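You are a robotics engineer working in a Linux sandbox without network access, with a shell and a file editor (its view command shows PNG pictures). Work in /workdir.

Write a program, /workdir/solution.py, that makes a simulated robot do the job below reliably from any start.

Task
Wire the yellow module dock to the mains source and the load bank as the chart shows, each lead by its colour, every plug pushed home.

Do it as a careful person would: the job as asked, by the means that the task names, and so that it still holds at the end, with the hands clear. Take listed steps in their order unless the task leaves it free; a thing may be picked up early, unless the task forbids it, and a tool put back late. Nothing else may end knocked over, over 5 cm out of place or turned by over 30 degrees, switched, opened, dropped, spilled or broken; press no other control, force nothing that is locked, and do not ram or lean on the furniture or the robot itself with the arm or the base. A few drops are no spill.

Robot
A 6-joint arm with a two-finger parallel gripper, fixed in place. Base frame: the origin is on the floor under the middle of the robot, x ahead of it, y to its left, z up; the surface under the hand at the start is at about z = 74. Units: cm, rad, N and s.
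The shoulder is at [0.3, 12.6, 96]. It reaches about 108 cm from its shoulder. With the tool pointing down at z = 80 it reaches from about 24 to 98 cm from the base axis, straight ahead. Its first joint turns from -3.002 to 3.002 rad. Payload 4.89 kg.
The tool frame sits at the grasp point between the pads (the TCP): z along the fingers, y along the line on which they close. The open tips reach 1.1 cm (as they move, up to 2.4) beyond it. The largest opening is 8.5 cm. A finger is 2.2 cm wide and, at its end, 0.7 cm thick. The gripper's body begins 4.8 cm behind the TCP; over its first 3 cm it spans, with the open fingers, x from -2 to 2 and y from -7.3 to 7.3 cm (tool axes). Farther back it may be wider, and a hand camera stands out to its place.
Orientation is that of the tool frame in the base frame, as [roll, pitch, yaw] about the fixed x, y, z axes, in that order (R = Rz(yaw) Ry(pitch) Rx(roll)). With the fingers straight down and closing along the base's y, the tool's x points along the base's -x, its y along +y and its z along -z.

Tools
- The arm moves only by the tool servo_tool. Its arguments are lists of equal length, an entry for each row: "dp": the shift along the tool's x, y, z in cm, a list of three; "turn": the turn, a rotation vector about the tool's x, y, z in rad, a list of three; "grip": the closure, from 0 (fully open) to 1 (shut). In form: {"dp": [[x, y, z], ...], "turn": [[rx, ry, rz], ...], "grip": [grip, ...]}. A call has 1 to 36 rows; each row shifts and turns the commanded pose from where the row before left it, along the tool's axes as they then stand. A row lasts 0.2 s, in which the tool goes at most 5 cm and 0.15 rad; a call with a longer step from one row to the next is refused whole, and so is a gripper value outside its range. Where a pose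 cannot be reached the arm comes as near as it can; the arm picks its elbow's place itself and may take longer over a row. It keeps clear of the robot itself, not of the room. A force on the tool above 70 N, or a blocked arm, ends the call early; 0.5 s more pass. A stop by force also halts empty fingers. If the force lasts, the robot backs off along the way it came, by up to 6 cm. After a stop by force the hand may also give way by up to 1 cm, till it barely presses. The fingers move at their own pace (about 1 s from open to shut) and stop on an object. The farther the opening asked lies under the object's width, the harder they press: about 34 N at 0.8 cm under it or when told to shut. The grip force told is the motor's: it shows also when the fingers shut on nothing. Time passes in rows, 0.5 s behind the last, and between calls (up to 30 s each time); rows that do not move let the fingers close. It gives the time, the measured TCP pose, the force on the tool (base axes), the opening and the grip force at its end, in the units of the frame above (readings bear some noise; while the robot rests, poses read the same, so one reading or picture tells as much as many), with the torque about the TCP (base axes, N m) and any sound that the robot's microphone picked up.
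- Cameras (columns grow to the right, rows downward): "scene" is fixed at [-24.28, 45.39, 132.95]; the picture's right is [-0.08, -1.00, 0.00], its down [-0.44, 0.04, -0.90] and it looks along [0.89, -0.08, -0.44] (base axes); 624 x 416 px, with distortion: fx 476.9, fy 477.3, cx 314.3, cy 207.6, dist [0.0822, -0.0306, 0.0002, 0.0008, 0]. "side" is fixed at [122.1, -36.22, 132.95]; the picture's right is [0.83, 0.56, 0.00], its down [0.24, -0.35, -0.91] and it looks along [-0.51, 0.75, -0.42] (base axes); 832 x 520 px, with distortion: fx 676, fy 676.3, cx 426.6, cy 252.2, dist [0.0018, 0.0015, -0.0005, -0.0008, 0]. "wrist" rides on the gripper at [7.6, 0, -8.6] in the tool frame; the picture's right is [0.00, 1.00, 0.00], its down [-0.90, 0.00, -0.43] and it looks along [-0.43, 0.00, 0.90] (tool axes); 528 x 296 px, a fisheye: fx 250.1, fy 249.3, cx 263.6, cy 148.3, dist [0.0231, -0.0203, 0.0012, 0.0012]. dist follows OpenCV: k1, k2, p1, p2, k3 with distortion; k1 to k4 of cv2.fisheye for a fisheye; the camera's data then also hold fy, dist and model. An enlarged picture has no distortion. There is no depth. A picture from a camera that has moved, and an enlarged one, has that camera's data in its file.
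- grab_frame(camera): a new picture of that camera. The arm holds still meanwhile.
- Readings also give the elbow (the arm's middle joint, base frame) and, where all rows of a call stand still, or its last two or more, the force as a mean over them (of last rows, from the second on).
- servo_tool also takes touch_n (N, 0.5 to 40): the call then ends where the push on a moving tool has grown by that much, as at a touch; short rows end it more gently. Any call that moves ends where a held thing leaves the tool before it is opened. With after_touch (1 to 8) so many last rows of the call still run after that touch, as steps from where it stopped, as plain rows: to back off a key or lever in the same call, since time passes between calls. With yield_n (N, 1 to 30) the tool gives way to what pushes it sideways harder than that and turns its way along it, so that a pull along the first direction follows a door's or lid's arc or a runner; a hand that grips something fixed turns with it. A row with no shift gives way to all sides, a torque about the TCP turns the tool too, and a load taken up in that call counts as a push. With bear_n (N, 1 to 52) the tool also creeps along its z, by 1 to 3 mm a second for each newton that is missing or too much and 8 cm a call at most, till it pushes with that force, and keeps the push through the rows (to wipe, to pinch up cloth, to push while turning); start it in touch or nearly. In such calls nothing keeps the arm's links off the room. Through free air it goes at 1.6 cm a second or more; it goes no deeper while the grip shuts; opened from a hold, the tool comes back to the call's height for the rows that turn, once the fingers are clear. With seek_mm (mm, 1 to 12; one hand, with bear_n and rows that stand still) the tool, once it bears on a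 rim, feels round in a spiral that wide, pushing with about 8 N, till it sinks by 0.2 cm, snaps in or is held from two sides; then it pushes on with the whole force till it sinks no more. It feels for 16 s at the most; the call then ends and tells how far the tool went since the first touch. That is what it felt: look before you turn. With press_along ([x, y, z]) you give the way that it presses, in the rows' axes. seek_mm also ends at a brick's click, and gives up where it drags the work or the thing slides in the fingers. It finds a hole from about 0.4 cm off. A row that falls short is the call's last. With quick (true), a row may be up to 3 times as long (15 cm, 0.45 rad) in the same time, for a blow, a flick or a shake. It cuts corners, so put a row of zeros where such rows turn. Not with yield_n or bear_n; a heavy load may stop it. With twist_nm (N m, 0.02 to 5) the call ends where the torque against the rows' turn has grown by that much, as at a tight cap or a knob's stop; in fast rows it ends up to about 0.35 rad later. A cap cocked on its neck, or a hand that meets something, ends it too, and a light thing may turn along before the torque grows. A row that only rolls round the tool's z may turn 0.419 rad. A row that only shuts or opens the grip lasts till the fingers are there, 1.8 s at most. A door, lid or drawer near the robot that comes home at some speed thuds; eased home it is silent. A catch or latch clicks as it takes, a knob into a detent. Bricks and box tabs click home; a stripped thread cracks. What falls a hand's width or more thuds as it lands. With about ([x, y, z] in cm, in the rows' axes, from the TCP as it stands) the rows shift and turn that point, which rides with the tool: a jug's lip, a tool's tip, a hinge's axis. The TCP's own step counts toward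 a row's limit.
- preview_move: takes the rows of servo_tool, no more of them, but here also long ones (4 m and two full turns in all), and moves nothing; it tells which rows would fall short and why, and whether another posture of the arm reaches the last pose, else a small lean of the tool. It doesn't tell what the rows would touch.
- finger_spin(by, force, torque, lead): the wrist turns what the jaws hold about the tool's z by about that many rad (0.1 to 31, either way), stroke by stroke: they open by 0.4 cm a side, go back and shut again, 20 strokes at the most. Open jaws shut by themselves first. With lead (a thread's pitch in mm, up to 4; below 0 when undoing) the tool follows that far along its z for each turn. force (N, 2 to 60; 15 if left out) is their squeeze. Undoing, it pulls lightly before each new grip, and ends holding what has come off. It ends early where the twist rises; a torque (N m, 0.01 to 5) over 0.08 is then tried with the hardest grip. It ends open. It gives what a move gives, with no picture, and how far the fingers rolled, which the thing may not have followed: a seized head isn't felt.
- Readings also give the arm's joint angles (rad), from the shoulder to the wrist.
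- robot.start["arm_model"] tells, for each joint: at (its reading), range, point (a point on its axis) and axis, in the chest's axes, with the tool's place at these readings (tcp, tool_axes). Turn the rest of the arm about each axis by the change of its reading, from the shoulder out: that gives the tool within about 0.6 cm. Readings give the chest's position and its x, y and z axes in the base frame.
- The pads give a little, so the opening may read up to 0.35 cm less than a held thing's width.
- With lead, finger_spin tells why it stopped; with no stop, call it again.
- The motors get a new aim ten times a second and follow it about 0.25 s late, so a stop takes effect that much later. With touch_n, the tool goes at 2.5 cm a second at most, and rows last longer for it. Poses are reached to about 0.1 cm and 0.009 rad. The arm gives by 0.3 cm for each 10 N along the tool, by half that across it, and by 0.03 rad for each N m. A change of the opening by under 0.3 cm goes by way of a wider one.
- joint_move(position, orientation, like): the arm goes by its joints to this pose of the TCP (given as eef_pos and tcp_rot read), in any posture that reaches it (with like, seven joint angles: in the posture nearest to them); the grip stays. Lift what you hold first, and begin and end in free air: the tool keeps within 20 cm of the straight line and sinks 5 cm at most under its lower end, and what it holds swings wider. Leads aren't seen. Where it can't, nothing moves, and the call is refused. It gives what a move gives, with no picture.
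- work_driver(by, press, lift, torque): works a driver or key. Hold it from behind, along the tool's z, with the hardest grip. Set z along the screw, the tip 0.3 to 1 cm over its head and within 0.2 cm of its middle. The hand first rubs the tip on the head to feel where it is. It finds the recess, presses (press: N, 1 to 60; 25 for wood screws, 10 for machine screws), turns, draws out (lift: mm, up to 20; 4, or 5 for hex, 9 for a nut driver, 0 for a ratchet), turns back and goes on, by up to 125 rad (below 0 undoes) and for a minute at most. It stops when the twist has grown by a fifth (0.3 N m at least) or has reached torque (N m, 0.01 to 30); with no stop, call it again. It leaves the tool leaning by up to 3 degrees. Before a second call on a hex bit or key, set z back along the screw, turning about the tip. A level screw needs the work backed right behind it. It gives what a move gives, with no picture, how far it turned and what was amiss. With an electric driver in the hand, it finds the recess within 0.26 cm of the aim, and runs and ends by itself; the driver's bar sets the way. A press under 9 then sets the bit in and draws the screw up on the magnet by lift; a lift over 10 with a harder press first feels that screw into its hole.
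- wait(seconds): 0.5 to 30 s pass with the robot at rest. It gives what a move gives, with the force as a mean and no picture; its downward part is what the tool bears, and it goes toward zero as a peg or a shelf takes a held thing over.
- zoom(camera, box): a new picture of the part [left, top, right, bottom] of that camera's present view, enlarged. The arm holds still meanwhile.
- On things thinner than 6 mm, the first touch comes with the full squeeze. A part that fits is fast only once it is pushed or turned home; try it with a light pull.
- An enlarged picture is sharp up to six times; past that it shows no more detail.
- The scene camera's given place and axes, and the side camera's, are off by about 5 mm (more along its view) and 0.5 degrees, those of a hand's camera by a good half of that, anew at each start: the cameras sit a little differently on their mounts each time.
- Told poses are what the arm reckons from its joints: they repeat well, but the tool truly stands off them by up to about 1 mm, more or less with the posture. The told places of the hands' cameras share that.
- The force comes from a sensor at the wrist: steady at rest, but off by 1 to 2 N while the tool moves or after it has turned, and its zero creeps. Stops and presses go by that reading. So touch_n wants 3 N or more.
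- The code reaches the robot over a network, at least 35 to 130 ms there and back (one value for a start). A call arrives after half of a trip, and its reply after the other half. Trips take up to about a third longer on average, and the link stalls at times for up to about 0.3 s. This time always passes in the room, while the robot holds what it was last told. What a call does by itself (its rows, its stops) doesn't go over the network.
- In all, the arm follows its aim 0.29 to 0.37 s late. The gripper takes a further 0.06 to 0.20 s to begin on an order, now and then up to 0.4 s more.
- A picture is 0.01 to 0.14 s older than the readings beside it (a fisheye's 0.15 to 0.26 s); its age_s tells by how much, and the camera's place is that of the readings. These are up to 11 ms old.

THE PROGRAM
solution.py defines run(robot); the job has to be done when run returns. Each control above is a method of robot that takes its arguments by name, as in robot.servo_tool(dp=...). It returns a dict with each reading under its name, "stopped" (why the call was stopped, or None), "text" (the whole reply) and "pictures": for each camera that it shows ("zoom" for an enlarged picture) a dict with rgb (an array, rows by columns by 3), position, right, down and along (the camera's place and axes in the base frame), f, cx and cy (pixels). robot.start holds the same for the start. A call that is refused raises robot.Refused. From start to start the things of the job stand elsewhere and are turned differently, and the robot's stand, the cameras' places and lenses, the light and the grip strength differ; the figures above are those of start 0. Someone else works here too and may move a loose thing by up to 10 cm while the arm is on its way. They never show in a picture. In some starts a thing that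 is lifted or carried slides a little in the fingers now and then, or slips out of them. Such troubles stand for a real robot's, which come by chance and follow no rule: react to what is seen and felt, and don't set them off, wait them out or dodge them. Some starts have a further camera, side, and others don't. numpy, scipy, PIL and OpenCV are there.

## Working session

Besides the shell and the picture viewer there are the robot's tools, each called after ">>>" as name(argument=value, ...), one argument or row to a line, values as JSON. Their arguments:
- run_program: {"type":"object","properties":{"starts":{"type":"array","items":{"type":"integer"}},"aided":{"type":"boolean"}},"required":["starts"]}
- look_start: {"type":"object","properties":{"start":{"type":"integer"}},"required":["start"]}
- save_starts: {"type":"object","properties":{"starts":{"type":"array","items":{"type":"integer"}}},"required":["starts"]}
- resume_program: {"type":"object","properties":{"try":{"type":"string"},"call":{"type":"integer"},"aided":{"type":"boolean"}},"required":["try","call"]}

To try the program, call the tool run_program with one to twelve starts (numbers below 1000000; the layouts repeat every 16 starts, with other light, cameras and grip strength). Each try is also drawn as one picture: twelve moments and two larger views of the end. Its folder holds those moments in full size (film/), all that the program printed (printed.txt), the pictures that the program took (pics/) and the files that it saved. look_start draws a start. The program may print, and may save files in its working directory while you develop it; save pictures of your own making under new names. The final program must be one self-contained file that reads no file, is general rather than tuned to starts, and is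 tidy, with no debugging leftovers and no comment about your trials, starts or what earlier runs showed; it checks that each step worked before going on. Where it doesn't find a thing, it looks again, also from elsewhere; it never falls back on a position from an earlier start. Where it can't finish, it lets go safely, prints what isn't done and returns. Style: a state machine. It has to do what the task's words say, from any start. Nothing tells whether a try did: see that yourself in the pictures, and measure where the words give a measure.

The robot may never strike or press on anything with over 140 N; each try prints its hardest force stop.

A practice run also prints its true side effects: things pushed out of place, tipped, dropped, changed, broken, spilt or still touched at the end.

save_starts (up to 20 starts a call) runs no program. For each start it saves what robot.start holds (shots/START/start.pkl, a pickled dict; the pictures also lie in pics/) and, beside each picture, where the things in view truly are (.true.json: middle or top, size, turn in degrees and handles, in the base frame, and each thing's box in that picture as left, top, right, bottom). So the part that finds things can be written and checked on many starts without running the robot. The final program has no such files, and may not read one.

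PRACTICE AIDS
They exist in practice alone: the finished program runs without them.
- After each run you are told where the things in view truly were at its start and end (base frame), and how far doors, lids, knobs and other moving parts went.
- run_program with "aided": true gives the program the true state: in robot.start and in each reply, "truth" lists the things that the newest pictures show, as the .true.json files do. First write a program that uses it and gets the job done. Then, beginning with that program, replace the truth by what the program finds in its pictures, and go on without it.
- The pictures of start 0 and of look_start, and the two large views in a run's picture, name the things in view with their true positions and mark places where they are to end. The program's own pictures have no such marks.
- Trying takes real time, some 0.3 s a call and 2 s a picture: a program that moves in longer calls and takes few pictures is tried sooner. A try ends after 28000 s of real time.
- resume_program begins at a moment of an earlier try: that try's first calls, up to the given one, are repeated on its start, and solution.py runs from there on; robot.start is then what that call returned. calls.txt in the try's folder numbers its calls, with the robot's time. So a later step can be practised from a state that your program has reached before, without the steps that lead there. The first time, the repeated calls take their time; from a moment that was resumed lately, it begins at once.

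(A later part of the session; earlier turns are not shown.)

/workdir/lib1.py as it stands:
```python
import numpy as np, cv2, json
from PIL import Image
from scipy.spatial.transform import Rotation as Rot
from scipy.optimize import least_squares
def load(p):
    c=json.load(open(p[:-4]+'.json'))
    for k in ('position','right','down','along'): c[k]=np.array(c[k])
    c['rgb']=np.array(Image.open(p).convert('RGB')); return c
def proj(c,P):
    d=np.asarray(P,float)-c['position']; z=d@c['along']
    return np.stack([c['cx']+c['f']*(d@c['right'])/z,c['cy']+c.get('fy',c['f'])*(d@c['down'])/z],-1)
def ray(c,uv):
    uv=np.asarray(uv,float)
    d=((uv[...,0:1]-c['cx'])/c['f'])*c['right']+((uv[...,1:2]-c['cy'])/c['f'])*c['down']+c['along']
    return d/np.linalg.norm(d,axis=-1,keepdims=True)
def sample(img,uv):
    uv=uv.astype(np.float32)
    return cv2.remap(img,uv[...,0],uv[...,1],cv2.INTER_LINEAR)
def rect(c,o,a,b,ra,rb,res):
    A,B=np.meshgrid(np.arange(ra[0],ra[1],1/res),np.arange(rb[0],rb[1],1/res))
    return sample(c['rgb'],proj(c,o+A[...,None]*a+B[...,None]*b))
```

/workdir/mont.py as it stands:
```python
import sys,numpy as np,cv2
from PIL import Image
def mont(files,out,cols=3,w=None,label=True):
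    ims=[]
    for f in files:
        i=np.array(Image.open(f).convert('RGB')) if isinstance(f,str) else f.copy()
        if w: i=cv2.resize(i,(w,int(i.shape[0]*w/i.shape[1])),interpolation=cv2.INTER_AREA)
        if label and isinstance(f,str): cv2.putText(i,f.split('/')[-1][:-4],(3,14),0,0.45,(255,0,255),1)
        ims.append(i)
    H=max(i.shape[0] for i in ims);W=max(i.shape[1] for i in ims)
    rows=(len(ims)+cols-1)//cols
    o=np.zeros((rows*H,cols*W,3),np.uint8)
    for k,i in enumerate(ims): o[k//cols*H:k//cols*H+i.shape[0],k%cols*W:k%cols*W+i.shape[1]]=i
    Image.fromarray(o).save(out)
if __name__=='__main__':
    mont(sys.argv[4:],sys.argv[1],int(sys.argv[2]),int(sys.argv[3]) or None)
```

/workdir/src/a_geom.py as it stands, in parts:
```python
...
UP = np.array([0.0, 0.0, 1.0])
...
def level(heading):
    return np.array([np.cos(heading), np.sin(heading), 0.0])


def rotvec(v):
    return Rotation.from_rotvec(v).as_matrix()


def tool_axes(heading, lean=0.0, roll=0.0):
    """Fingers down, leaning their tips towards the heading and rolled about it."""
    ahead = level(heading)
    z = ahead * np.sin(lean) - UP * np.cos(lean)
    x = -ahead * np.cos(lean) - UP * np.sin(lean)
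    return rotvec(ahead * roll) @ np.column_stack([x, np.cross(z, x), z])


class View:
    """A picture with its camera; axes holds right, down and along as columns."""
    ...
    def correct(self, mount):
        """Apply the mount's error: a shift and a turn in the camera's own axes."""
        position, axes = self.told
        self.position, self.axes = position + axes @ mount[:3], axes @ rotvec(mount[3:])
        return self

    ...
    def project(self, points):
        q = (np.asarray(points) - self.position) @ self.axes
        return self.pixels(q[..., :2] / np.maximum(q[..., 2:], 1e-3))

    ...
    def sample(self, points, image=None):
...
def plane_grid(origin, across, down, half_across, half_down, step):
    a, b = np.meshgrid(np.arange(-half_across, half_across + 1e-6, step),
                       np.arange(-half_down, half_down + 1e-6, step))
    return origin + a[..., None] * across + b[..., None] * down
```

```bash
cd /workdir; cat > t4.py <<'E'
exec(open('src/a_geom.py').read())
import lib1
from mont import mont
m=np.array([0.321,-0.373,-0.75,-0.002,0.001,-0.002])
out=[]
for p,c,y in [('002_start0/pics/004_zoom.png',(43.9,24.0,74.75),-143),('002_start0/pics/004_zoom.png',(49.9,29.4,74.75),-143),('003_start0/pics/009_zoom.png',(66.6,28.1,74.75),48),('003_start0/pics/007_zoom.png',(52.5,42.9,74.75),-131)]:
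    v=View(lib1.load('runs/'+p)).correct(m); h=np.radians(y+90)
    im=v.sample(plane_grid(np.array(c),level(h),level(h-np.pi/2),5,1.5,0.0125)).copy()
    for k in range(-10,11): cv2.line(im,(400+40*k,0),(400+40*k,25 if k%2==0 else 12),(255,255,255),1)
    for k in range(-3,4): cv2.line(im,(780,120+40*k),(800,120+40*k),(255,255,255),1)
    out.append(im)
mont(out,'pics/a.png',2)
E
python3 t4.py
```

```text
(no output)
```

View /workdir/pics/a.png

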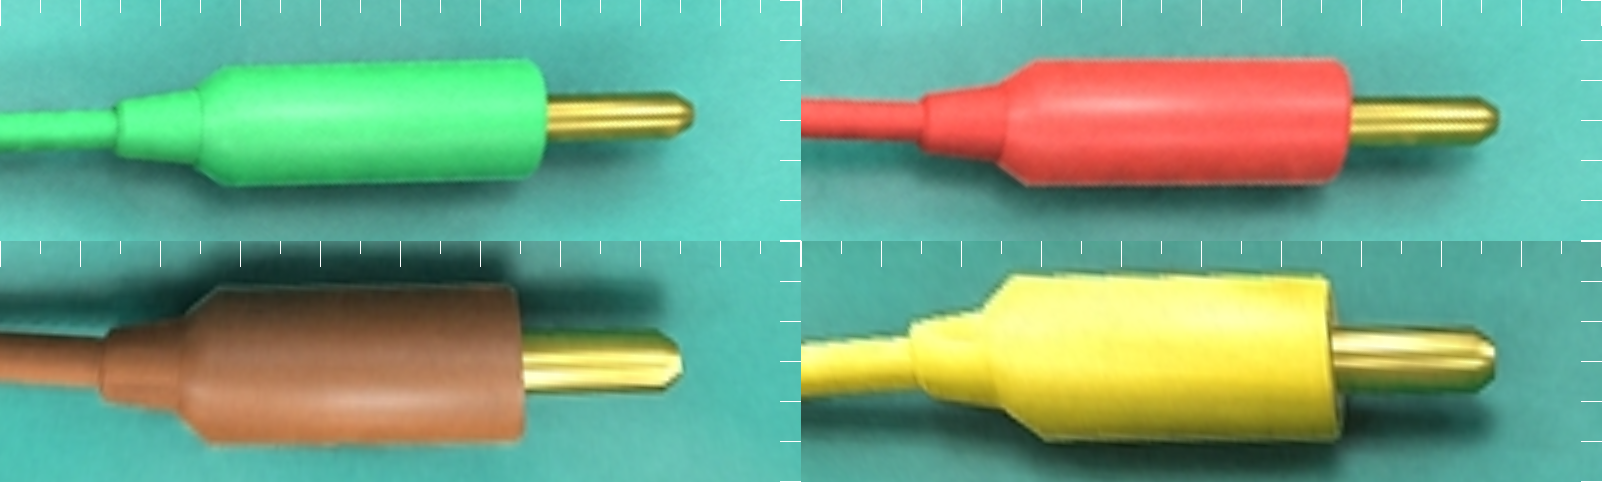

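```bash
cd /workdir; cat > xlib.py <<'E'
CAM=np.array([7.6,0,-8.6])
LOG=open('log.txt','w')
def log(*a): print(*a,file=LOG,flush=True)
np.set_printoptions(precision=3,suppress=True,linewidth=200)
class Arm:
    def __init__(s,robot):
        s.r=robot; s.grip=1-robot.start['grip_width']/8.6 if robot.start['grip_width']<8.4 else 0; s.take(robot.start); s.cp,s.cR=s.p,s.R
    def take(s,r):
        s.last=r; s.p=np.array(r['eef_pos']); s.R=Rotation.from_euler('xyz',r['tcp_rot']).as_matrix()
    def move(s,p=None,R=None,grip=None,step=4.0,rot=0.12,hold=0,**kw):
        R=s.cR if R is None else R
        if grip is not None: s.grip=grip
        p=s.cp if p is None else np.array(p,float)
        rv=Rotation.from_matrix(s.cR.T@R).as_rotvec()
        n=max(1,int(np.ceil(max(np.linalg.norm(p-s.cp)/step,np.linalg.norm(rv)/rot))))
        dp=[];tu=[];Rk=s.cR.copy()
        for k in range(n):
            dp.append((Rk.T@(p-s.cp)/n).tolist());tu.append((rv/n).tolist());Rk=Rk@rotvec(rv/n)
        dp+=[[0,0,0]]*hold;tu+=[[0,0,0]]*hold
        s.cp,s.cR=p,R
        for k in range(0,len(dp),36):
            r=s.r.servo_tool(dp=dp[k:k+36],turn=tu[k:k+36],grip=[s.grip]*len(dp[k:k+36]),**kw); s.take(r)
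            if r['stopped']: log('stopped',r['stopped']);s.cp,s.cR=s.p,s.R;break
        log(r['time_s'],'err',s.p-p,Rotation.from_matrix(s.R@R.T).as_rotvec(),'F',r['force'],'T',r['wrist_torque'],r['grip_width'],r['finger_force'],{k:v for k,v in r.items() if 'sound' in k or 'hear' in k})
        return r
E
cat src/a_geom.py xlib.py > solution.py; cat >> solution.py <<'E'
def run(robot):
    a=Arm(robot)
    h=np.radians(-41); lean=0.2
    C=np.array([52.5,42.9,74.75]); G=C+level(h)*(1.6-2.4)
    R=tool_axes(h,lean); T=G-R[:,2]*1.99
    a.move(T+UP*22,R,grip=0.62)
    a.move(T+UP*6,hold=2)
    robot.zoom(camera='wrist',box=[180,130,348,296])
    a.move(T,step=1.5,hold=2)
    robot.zoom(camera='wrist',box=[200,170,328,296])
    a.move(grip=1,hold=2)
    robot.zoom(camera='wrist',box=[200,170,328,296])
    a.move(T+UP*6,step=2,hold=2)
    robot.zoom(camera='wrist',box=[200,170,328,296])
    H=np.pi/4; S=np.array([66.055,39.997,86.35])-12.15*level(H-np.pi/2)
    R=tool_axes(H,lean); T=S-level(H)*2.4-R[:,2]*1.99
    a.move(T-level(H)*10,R,hold=2)
    a.move(T-level(H)*3,R,hold=2)
    robot.zoom(camera='wrist',box=[200,170,328,296])
    robot.zoom(camera='scene',box=[235,205,295,265])
    for d in np.arange(2.2,-0.5,-0.2):
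        r=a.move(T-level(H)*d,R,hold=2); log('   d',round(d,2),np.array(r['force'])@level(H))
    log(r['text'])
    robot.zoom(camera='wrist',box=[200,170,328,296])
    robot.zoom(camera='scene',box=[235,205,295,265])
    a.move(grip=0.62,hold=2)
    a.move(T-level(H)*0+UP*5,hold=2)
    robot.zoom(camera='wrist',box=[132,74,396,296])
    robot.zoom(camera='scene',box=[235,205,295,265])
    robot.grab_frame(camera='scene')
E
```

```text
(no output)
```

>>> run_program(
  starts=[0],
  aided=true,
)

```text
start 0: the program ran to its end; ended at 40 s after 34 calls; force stops 0; side effects: none; picture: runs/006_start0/film.png
truly, at the start (base frame, cm): yellow power lead middle [42.4, 56.1, 74.3]; yellow test plug middle [52.5, 42.9, 74.7], turned -131.0 degrees; yellow test plug middle [55.6, 46.2, 74.7], turned -121.0 degrees; green power lead middle [35.2, 38.4, 74.3]; green test plug middle [43.9, 24.0, 74.7], turned -143.0 degrees; green test plug middle [47.3, 26.7, 74.7], turned -142.0 degrees; red power lead middle [39.0, 41.5, 74.7]; red test plug middle [49.9, 29.4, 74.7], turned -143.0 degrees; red test plug middle [53.7, 33.3, 74.7], turned -119.0 degrees; brown power lead middle [77.7, 15.7, 74.3]; brown test plug middle [63.7, 25.2, 74.7], turned -133.0 degrees; brown test plug middle [66.6, 28.1, 74.7], turned -132.0 degrees; blue power lead middle [76.3, 11.5, 74.5]; blue test plug middle [60.3, 15.8, 74.7], turned 67.0 degrees; blue test plug middle [61.3, 19.5, 74.7], turned 63.0 degrees
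truly, at the end (base frame, cm): yellow power lead middle [43.0, 39.7, 77.7]; yellow test plug middle [56.3, 47.5, 86.4], turned -43.0 degrees; yellow test plug middle [56.5, 47.2, 74.7], turned 97.0 degrees; green power lead middle [35.2, 38.4, 74.3]; green test plug middle [43.9, 24.0, 74.7], turned -143.0 degrees; green test plug middle [47.3, 26.7, 74.7], turned -142.0 degrees; red power lead middle [39.1, 41.5, 74.7]; red test plug middle [50.0, 29.2, 74.8], turned -143.0 degrees; red test plug middle [53.6, 33.2, 74.8], turned -118.0 degrees; brown power lead middle [77.7, 15.7, 74.3]; brown test plug middle [63.7, 25.2, 74.7], turned -133.0 degrees; brown test plug middle [66.6, 28.1, 74.7], turned -132.0 degrees; blue power lead middle [76.3, 11.5, 74.5]; blue test plug middle [60.3, 15.8, 74.7], turned 67.0 degrees; blue test plug middle [61.3, 19.5, 74.7], turned 63.0 degrees; docked power module middle [81.9, 55.0, 84.2], turned -45.0 degrees
```

```bash
cd /workdir; cat runs/006_start0/log.txt | cut -c1-150; python3 mont.py pics/a.png 5 380 $(ls runs/006_start0/pics/*.png | grep -v 000_)
```

```text
2.3 err [ 0.032 -0.064 -0.01 ] [-0.001  0.002  0.002] F [-0.9, 2.8, 2.3] T [-0.34, -0.06, -0.01] 3.26 0.1 {}
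4.3 err [ 0.032 -0.024 -0.06 ] [-0.001  0.002  0.002] F [-1.0, 3.5, 2.0] T [-0.43, -0.06, 0.01] 3.26 0.1 {}
6.4 err [-0.038 -0.064 -0.04 ] [-0.001  0.002  0.002] F [-0.8, 3.4, 2.0] T [-0.44, -0.02, -0.01] 3.26 0.2 {}
8.5 err [-0.028 -0.064 -0.02 ] [-0.001  0.002  0.002] F [-1.2, 3.3, 2.3] T [-0.43, -0.09, 0.0] 1.48 33.7 {}
10.3 err [-0.048 -0.044  0.01 ] [-0.001  0.002  0.002] F [-1.0, 3.8, 1.3] T [-0.48, -0.06, -0.02] 1.48 33.2 {}
14.3 err [ 0.044 -0.021 -0.06 ] [ 0.002 -0.001  0.002] F [1.7, -4.8, -3.7] T [0.78, 0.13, 0.09] 1.48 33.9 {}
15.8 err [ 0.024  0.02  -0.03 ] [ 0.002 -0.001  0.002] F [1.3, -4.7, -3.7] T [0.77, 0.08, 0.1] 1.48 34.1 {}
17.4 err [ 0.039  0.004 -0.05 ] [ 0.002 -0.001  0.002] F [1.6, -4.5, -3.1] T [0.71, 0.13, 0.11] 1.48 34.3 {}
   d 2.2 -2.0506096654409873
18.8 err [ 0.027 -0.028 -0.04 ] [ 0.002 -0.001  0.002] F [1.2, -4.5, -3.4] T [0.68, 0.03, 0.08] 1.48 33.6 {}
   d 2.0 -2.3334523779156067
20.1 err [-0.004 -0.059 -0.03 ] [ 0.003 -0.     0.003] F [-0.5, -4.6, -2.5] T [0.73, -0.01, 0.14] 1.48 33.6 {}
   d 1.8 -3.606244584051392
21.5 err [-0.086 -0.     0.01 ] [0.002 0.    0.004] F [-1.4, -5.5, -2.0] T [0.78, 0.12, 0.19] 1.48 33.7 {}
   d 1.6 -4.879036790187177
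22.8 err [-0.097 -0.012  0.04 ] [0.004 0.001 0.006] F [-2.5, -4.8, -2.3] T [0.86, 0.0, 0.24] 1.48 33.0 {}
   d 1.4 -5.1618795026617965
24.2 err [-0.089 -0.013 -0.   ] [0.004 0.001 0.006] F [-3.7, -6.3, -0.2] T [0.88, 0.0, 0.25] 1.48 34.3 {}
   d 1.2 -7.071067811865475
25.5 err [-0.09  -0.005  0.03 ] [ 0.003 -0.     0.006] F [-3.0, -5.2, -1.4] T [0.84, 0.0, 0.23] 1.48 33.2 {}
   d 1.0 -5.79827560572969
26.9 err [-0.101 -0.026  0.03 ] [0.002 0.    0.006] F [-2.3, -5.4, -3.3] T [0.8, 0.18, 0.23] 1.48 33.9 {}
   d 0.8 -5.444722215136416
28.2 err [-0.073 -0.007  0.02 ] [0.    0.002 0.006] F [-2.9, -6.3, -2.8] T [0.79, 0.2, 0.24] 1.48 33.7 {}
   d 0.6 -6.505382386916237
29.6 err [-0.174 -0.099  0.02 ] [0.002 0.    0.006] F [-5.6, -8.5, -0.7] T [0.83, 0.12, 0.21] 1.48 34.3 {}
   d 0.4 -9.97020561473032
30.9 err [-0.226 -0.14   0.06 ] [0.    0.005 0.006] F [-8.0, -11.4, 0.7] T [0.85, 0.22, 0.24] 1.48 34.1 {}
   d 0.2 -13.717871555019022
32.3 err [-0.197 -0.122  0.03 ] [0.002 0.003 0.006] F [-7.0, -9.7, 0.3] T [0.86, 0.15, 0.24] 1.48 33.3 {}
   d -0.0 -11.808683245815342
33.6 err [-0.168 -0.083  0.05 ] [0.002 0.003 0.006] F [-7.3, -9.7, -0.1] T [0.8, 0.18, 0.19] 1.48 33.2 {'heard': 'snap'}
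   d -0.2 -12.020815280171307
35.0 err [-0.31  -0.215  0.07 ] [-0.002  0.007  0.004] F [-12.9, -15.2, 1.4] T [0.81, 0.16, 0.19] 1.48 33.4 {}
   d -0.4 -19.869700551341985
time_s: 35.0
eef_pos: [55.46, 46.68, 88.37]
tcp_rot: [3.138, 0.193, -2.353]
force: [-12.9, -15.2, 1.4]
mean force: [-12.35, -14.55, 1.35]
wrist_torque: [0.81, 0.16, 0.19]
grip_width: 1.48
finger_force: 33.4
joint angles: [0.539, 0.501, 0.0, 1.698, 2.388, 1.52, -0.244]
elbow: [23.2, 11.09, 133.31]
joints allow a turn about the tool's z of: [3.142, -2.793]
chest position: [-0.04, -0.01, 96.0]
chest axes: [[1.0, 0.0, 0.0005], [0.0, 1.0, 0.0003], [-0.0005, -0.0003, 1.0]]
37.9 err [-0.32  -0.215  0.06 ] [-0.001  0.006  0.002] F [1.7, -5.1, -3.3] T [0.79, 0.14, 0.13] 3.26 0.0 {}
39.4 err [0.023 0.048 0.01 ] [-0.003 -0.002 -0.006] F [1.3, -4.8, -3.2] T [0.76, 0.06, 0.12] 3.29 0.0 {}
```

View /workdir/pics/a.png

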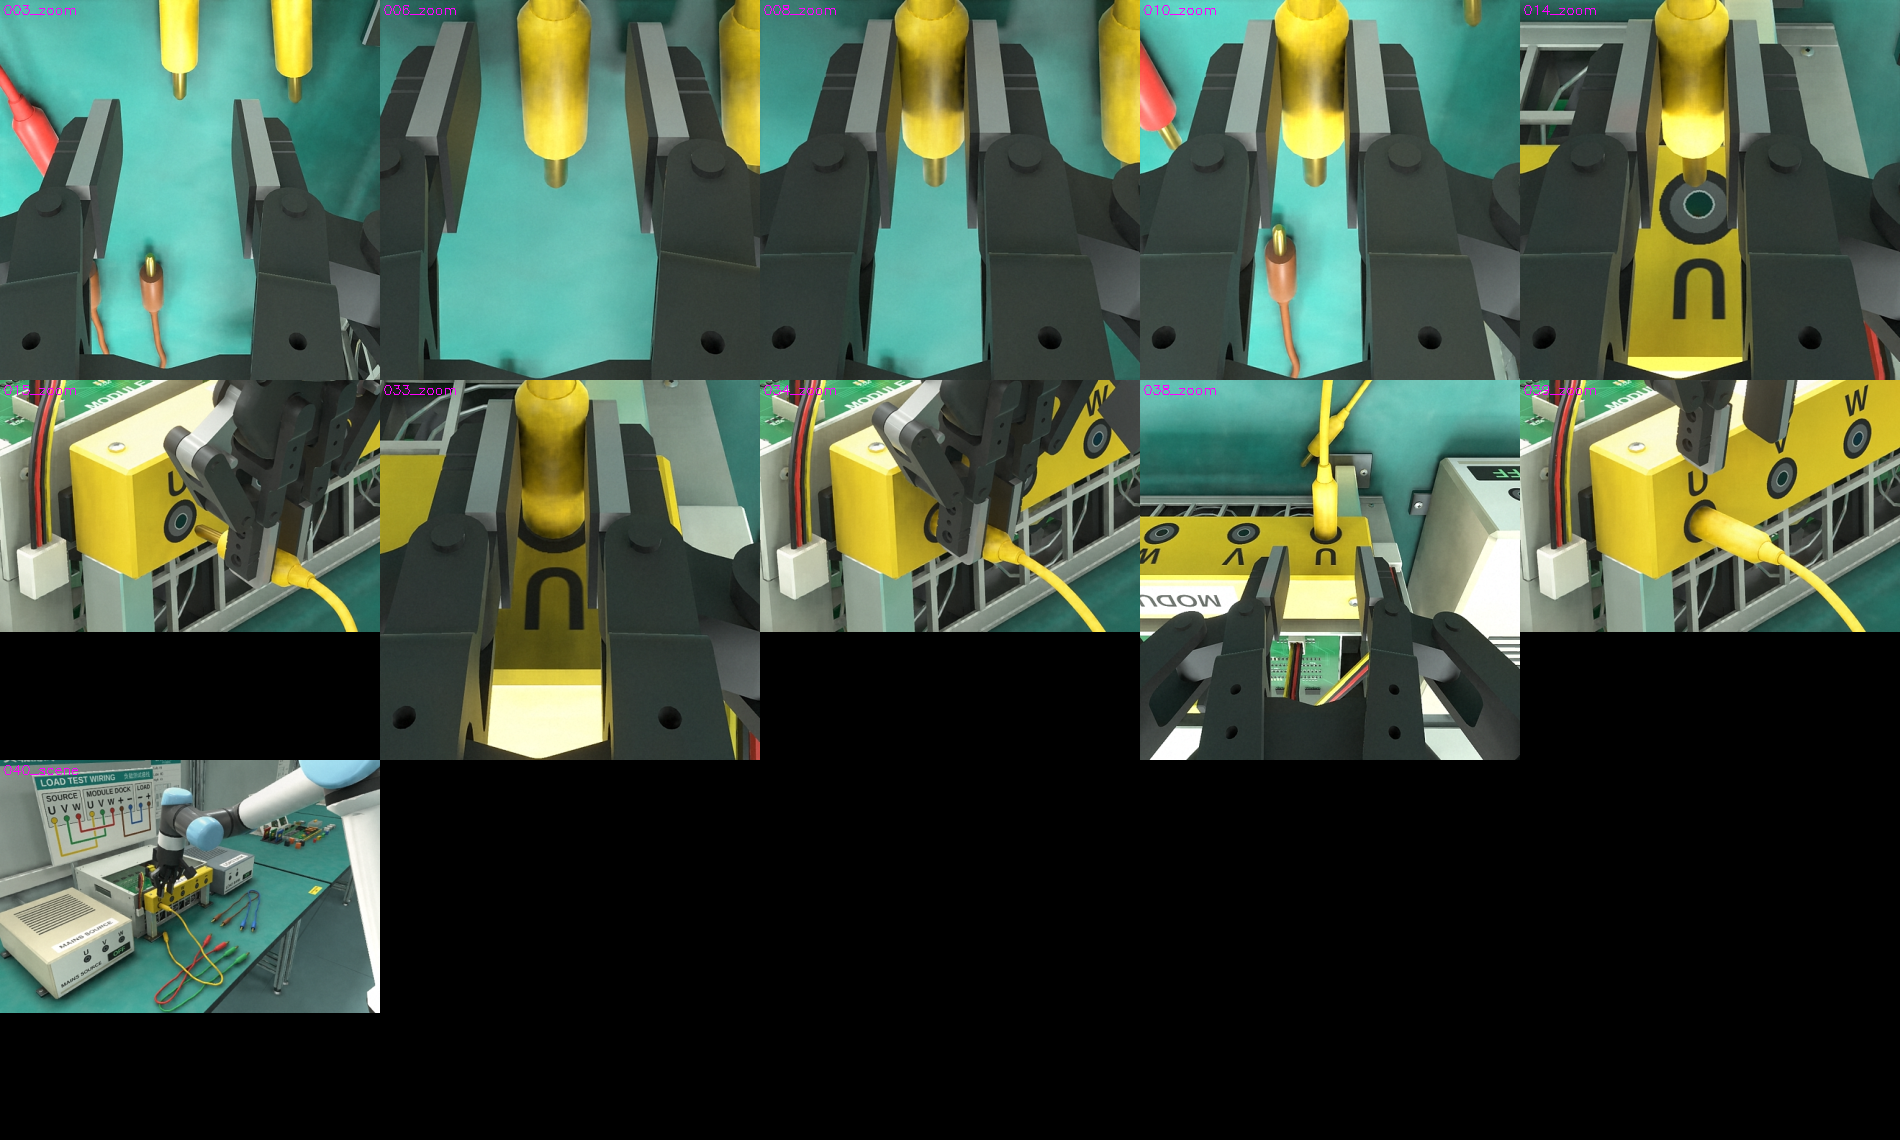

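View /workdir/runs/006_start0/film.png

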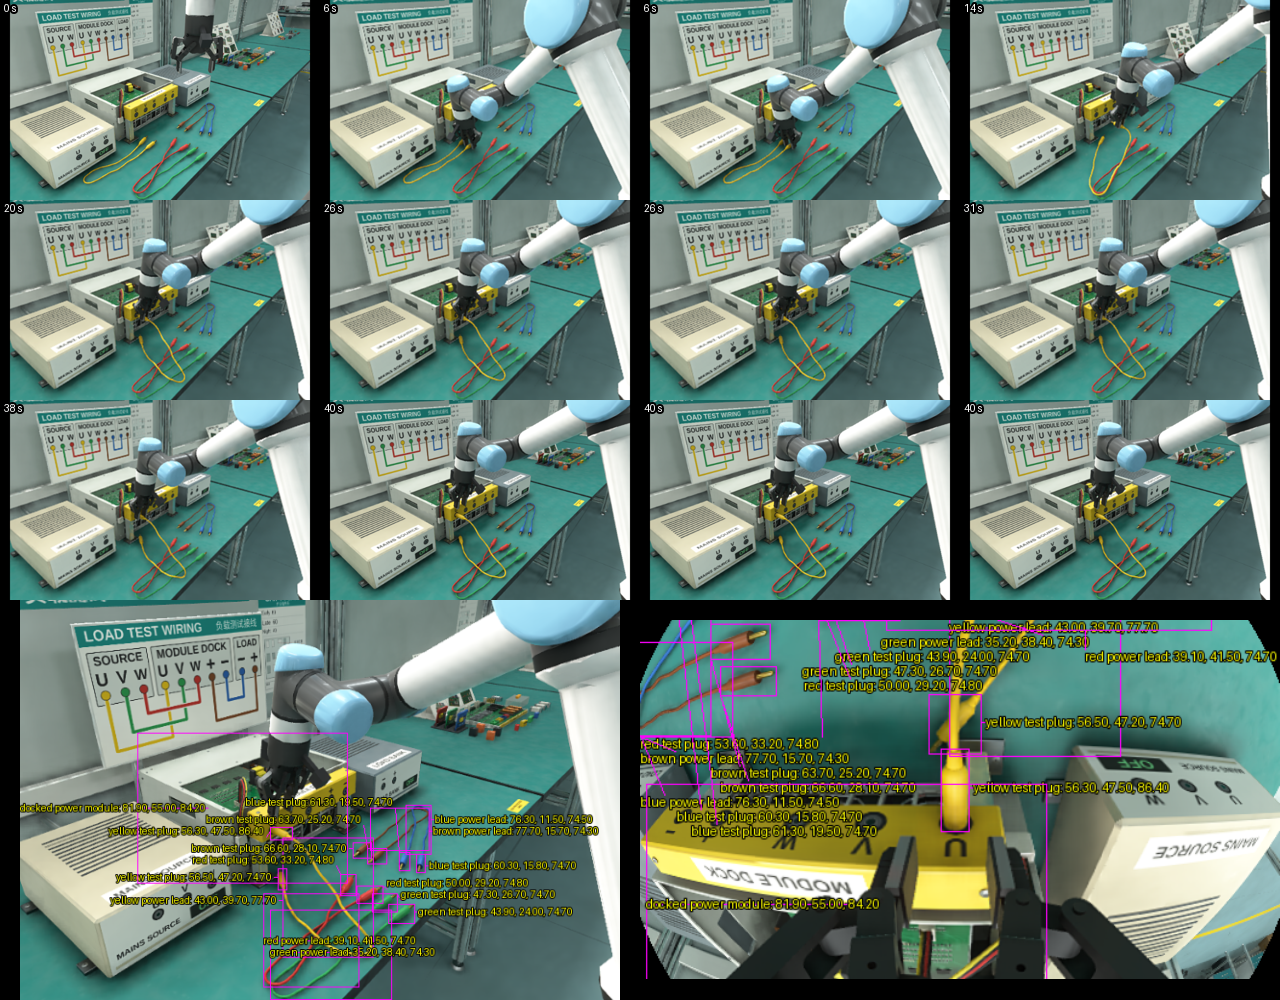

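```bash
cd /workdir; cat > t5.py <<'E'
exec(open('src/a_geom.py').read())
import pickle,json
from mont import mont
out=[];rows=[]
for i in range(16):
    s=pickle.load(open(f'shots/{i}/start.pkl','rb')); out.append(s['pictures']['wrist']['rgb'][:,40:-40])
    v=View(s['pictures']['wrist']); line=f'{i:2d}'
    d={}
    for t in json.load(open(f'shots/{i}/pics/000_wrist.true.json'))['things']:
        if 'plug' in t['name'] and t['name'] not in d:
            u,w=v.project(t['centre']).round().astype(int)
            if 0<u<527 and 0<w<295: d[t['name']]=v.rgb[w,u]
    print(i,' '.join(f"{k[:3]}{tuple(int(a) for a in x)}" for k,x in d.items()))
mont(out,'pics/a.png',4)
E
python3 t5.py
```

```text
0 yel(255, 252, 117) gre(98, 230, 142) red(248, 104, 97) bro(149, 107, 77) blu(65, 132, 204)
1 yel(255, 255, 144) gre(104, 243, 155) red(251, 121, 114) bro(183, 136, 104) blu(114, 190, 255)
2 yel(209, 206, 108) gre(80, 178, 123) red(157, 128, 117) bro(129, 135, 114) blu(80, 150, 203)
3 yel(240, 221, 96) gre(111, 236, 154) red(246, 119, 111) bro(186, 138, 107) blu(92, 146, 220)
4 yel(253, 255, 166) gre(89, 217, 152) red(206, 159, 150) bro(140, 109, 80) blu(92, 165, 227)
5 yel(218, 191, 63) red(179, 62, 60) bro(124, 84, 57) blu(106, 167, 237)
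6 yel(255, 255, 130) gre(118, 255, 179) red(255, 139, 137) bro(200, 140, 109) blu(132, 209, 255)
7 yel(255, 251, 119) gre(107, 229, 152) red(242, 137, 131) bro(169, 137, 110) blu(92, 170, 230)
8 yel(233, 223, 103) gre(90, 200, 129) red(211, 90, 83) bro(144, 113, 89) blu(69, 128, 203)
9 yel(247, 248, 132) gre(85, 229, 155) red(242, 121, 119) bro(110, 122, 125) blu(95, 160, 240)
10 yel(178, 162, 45) gre(88, 210, 130) red(166, 64, 59) bro(107, 78, 54) blu(83, 142, 217)
11 yel(233, 228, 129) gre(112, 231, 158) red(239, 137, 127) bro(155, 139, 114) blu(109, 179, 218)
12 yel(250, 239, 106) gre(110, 250, 157) red(236, 109, 99) bro(155, 128, 98) blu(95, 170, 246)
13 yel(255, 245, 121) gre(100, 232, 152) red(246, 121, 115) bro(192, 133, 100) blu(109, 181, 253)
14 yel(176, 185, 99) gre(93, 215, 147) red(202, 109, 102) bro(108, 131, 114) blu(93, 163, 218)
15 yel(238, 217, 95) gre(91, 225, 140) red(216, 96, 91) bro(131, 112, 93) blu(85, 149, 231)
```

View /workdir/pics/a.png

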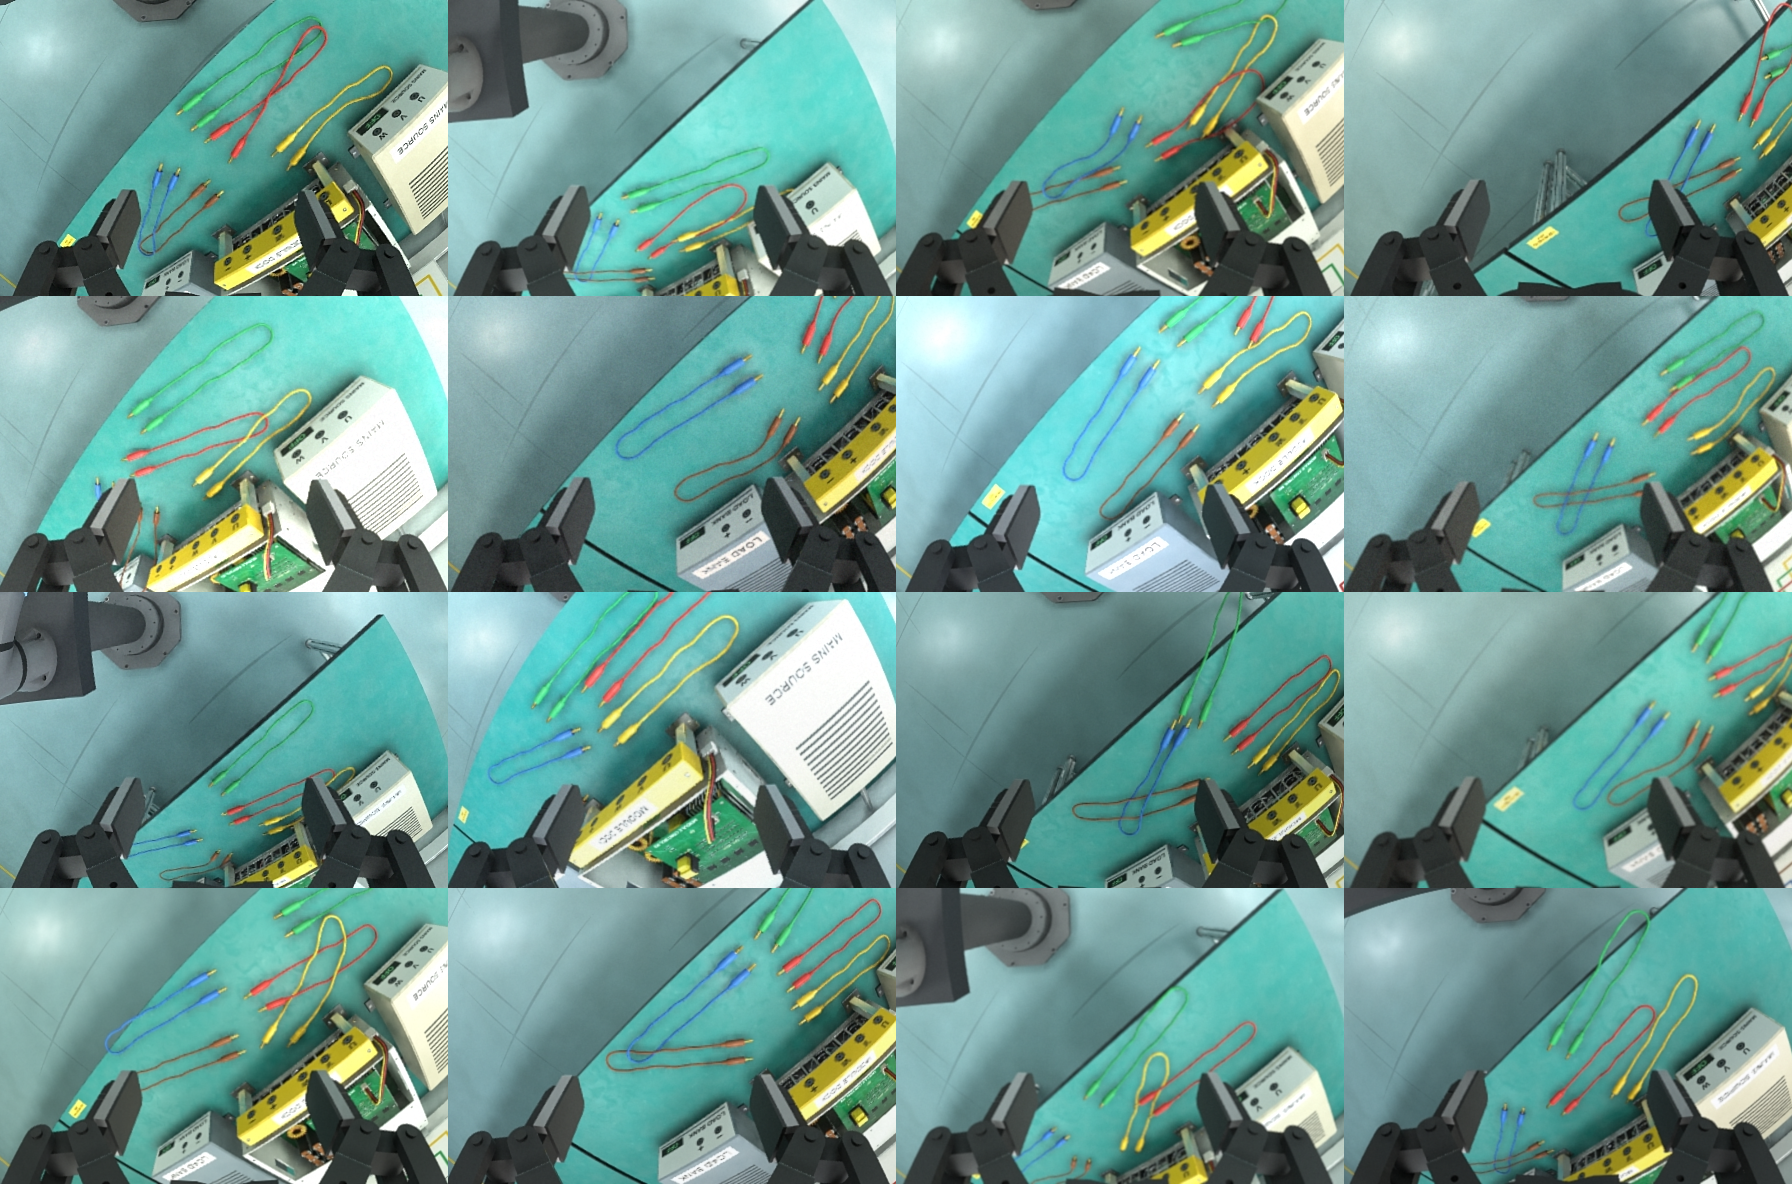

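```bash
cd /workdir; cat src/a_geom.py xlib.py > solution.py; cat >> solution.py <<'E'
def run(robot):
    a=Arm(robot)
    def snap():
        r=robot.grab_frame(camera='scene'); log([(t['centre'],t['yaw'],t['tilt']) for t in r['truth'] if t['name']=='blue test plug'])
    h=np.radians(147); lean=0.15
    C=np.array([51.7,19.2,74.75]); G=C+level(h)*(1.6-2.4)
    R=tool_axes(h,lean); T=G-R[:,2]*1.95
    a.move(T+UP*22,R,grip=0.62)
    a.move(T,step=3,hold=1)
    a.move(grip=1,hold=2)
    for z in (5,12,20,30,40,50):
        a.move(T+UP*z,step=2,hold=3); snap()
    for z in (30,15,2):
        a.move(T+UP*z,step=2,hold=3); snap()
    a.move(T+UP*2+level(np.pi/4)*10,step=2,hold=3); snap()
    a.move(T+UP*2+level(np.pi/4)*0,step=2,hold=3); snap()
    a.move(T+UP*2+level(3*np.pi/4)*12,step=2,hold=3); snap()
    a.move(T+UP*2,step=2,hold=3); snap()
    a.move(T+UP*2,tool_axes(np.pi/4,lean),step=2,hold=3); snap()
    a.move(T,step=2,hold=1)
    a.move(grip=0.6,hold=2)
    a.move(T+UP*20,hold=3);snap()
E
```

```text
(no output)
```

>>> run_program(
  starts=[6],
  aided=true,
)

```text
start 6: the program ran to its end; ended at 51 s after 35 calls; force stops 0; side effects: none; picture: runs/007_start6/film.png
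truly, at the start (base frame, cm): yellow power lead middle [45.5, 49.6, 74.3]; yellow test plug middle [54.7, 35.3, 74.7], turned -132.0 degrees; yellow test plug middle [57.5, 38.5, 74.7], turned 51.0 degrees; green power lead middle [33.2, 41.1, 74.4]; green test plug middle [43.3, 27.2, 74.7], turned -137.0 degrees; green test plug middle [45.9, 30.8, 74.7], turned -137.0 degrees; red power lead middle [28.3, 50.5, 74.5]; red test plug middle [42.0, 41.3, 74.7], turned 62.0 degrees; red test plug middle [44.3, 44.5, 74.7], turned 64.0 degrees; brown power lead middle [79.2, 20.4, 74.3]; brown test plug middle [64.4, 28.2, 74.7], turned -125.0 degrees; brown test plug middle [66.8, 31.7, 74.7], turned -126.0 degrees; blue power lead middle [66.9, 12.0, 74.3]; blue test plug middle [51.7, 19.2, 74.7], turned 57.0 degrees; blue test plug middle [54.0, 22.8, 74.7], turned 58.0 degrees
truly, at the end (base frame, cm): yellow power lead middle [45.5, 49.6, 74.3]; yellow test plug middle [54.7, 35.3, 74.7], turned -132.0 degrees; yellow test plug middle [57.5, 38.5, 74.7], turned 51.0 degrees; green power lead middle [33.2, 41.1, 74.4]; green test plug middle [43.3, 27.2, 74.7], turned -137.0 degrees; green test plug middle [45.9, 30.8, 74.7], turned -137.0 degrees; red power lead middle [28.3, 50.5, 74.5]; red test plug middle [42.0, 41.3, 74.7], turned 62.0 degrees; red test plug middle [44.3, 44.5, 74.7], turned 64.0 degrees; brown power lead middle [79.2, 20.4, 74.3]; brown test plug middle [64.4, 28.2, 74.7], turned -125.0 degrees; brown test plug middle [66.8, 31.7, 74.7], turned -126.0 degrees; blue power lead middle [56.7, 15.9, 75.6]; blue test plug middle [53.0, 20.5, 74.8], turned -25.0 degrees; blue test plug middle [65.0, -0.1, 74.7], turned -166.0 degrees
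```

```bash
cd /workdir; grep '^\[' runs/007_start6/log.txt; python3 mont.py pics/a.png 4 470 $(ls runs/007_start6/pics/*scene.png)
```

```text
[([51.7, 19.2, 79.8], 40.0, 90), ([54.0, 22.9, 74.7], -123.0, 90)]
[([51.7, 19.2, 86.8], 41.0, 90), ([54.2, 23.1, 74.8], -123.0, 90)]
[([51.7, 19.2, 94.8], 42.0, 90), ([54.4, 23.5, 74.8], -122.0, 90)]
[([51.7, 19.2, 104.8], 43.0, 90), ([54.6, 23.8, 74.8], -122.0, 90)]
[([51.7, 19.2, 114.8], 45.0, 90), ([54.5, 24.0, 75.1], -133.0, 76)]
[([51.6, 19.2, 124.9], 47.0, 90), ([67.1, 2.2, 76.7], 140.0, 44)]
[([51.7, 19.2, 104.8], 46.0, 90), ([65.4, 2.8, 74.8], 28.0, 90)]
[([51.7, 19.2, 89.8], 46.0, 90), ([65.1, 1.5, 74.8], 10.0, 90)]
[([51.7, 19.3, 76.9], 42.0, 90), ([65.2, 1.5, 74.8], 10.0, 90)]
[([58.8, 26.3, 76.8], 47.0, 90), ([65.9, 1.7, 74.8], 13.0, 90)]
[([51.7, 19.2, 76.9], 43.0, 90), ([65.5, 1.1, 74.8], 14.0, 90)]
[([43.3, 27.7, 76.8], 43.0, 90), ([65.4, 1.1, 74.8], 14.0, 90)]
[([51.7, 19.2, 76.8], 43.0, 90), ([65.6, 1.1, 74.8], 14.0, 90)]
[([53.4, 19.4, 76.9], -78.0, 90), ([64.8, 0.8, 74.8], -168.0, 90)]
[([53.0, 20.5, 74.8], -25.0, 91), ([65.0, -0.1, 74.7], -166.0, 90)]
```

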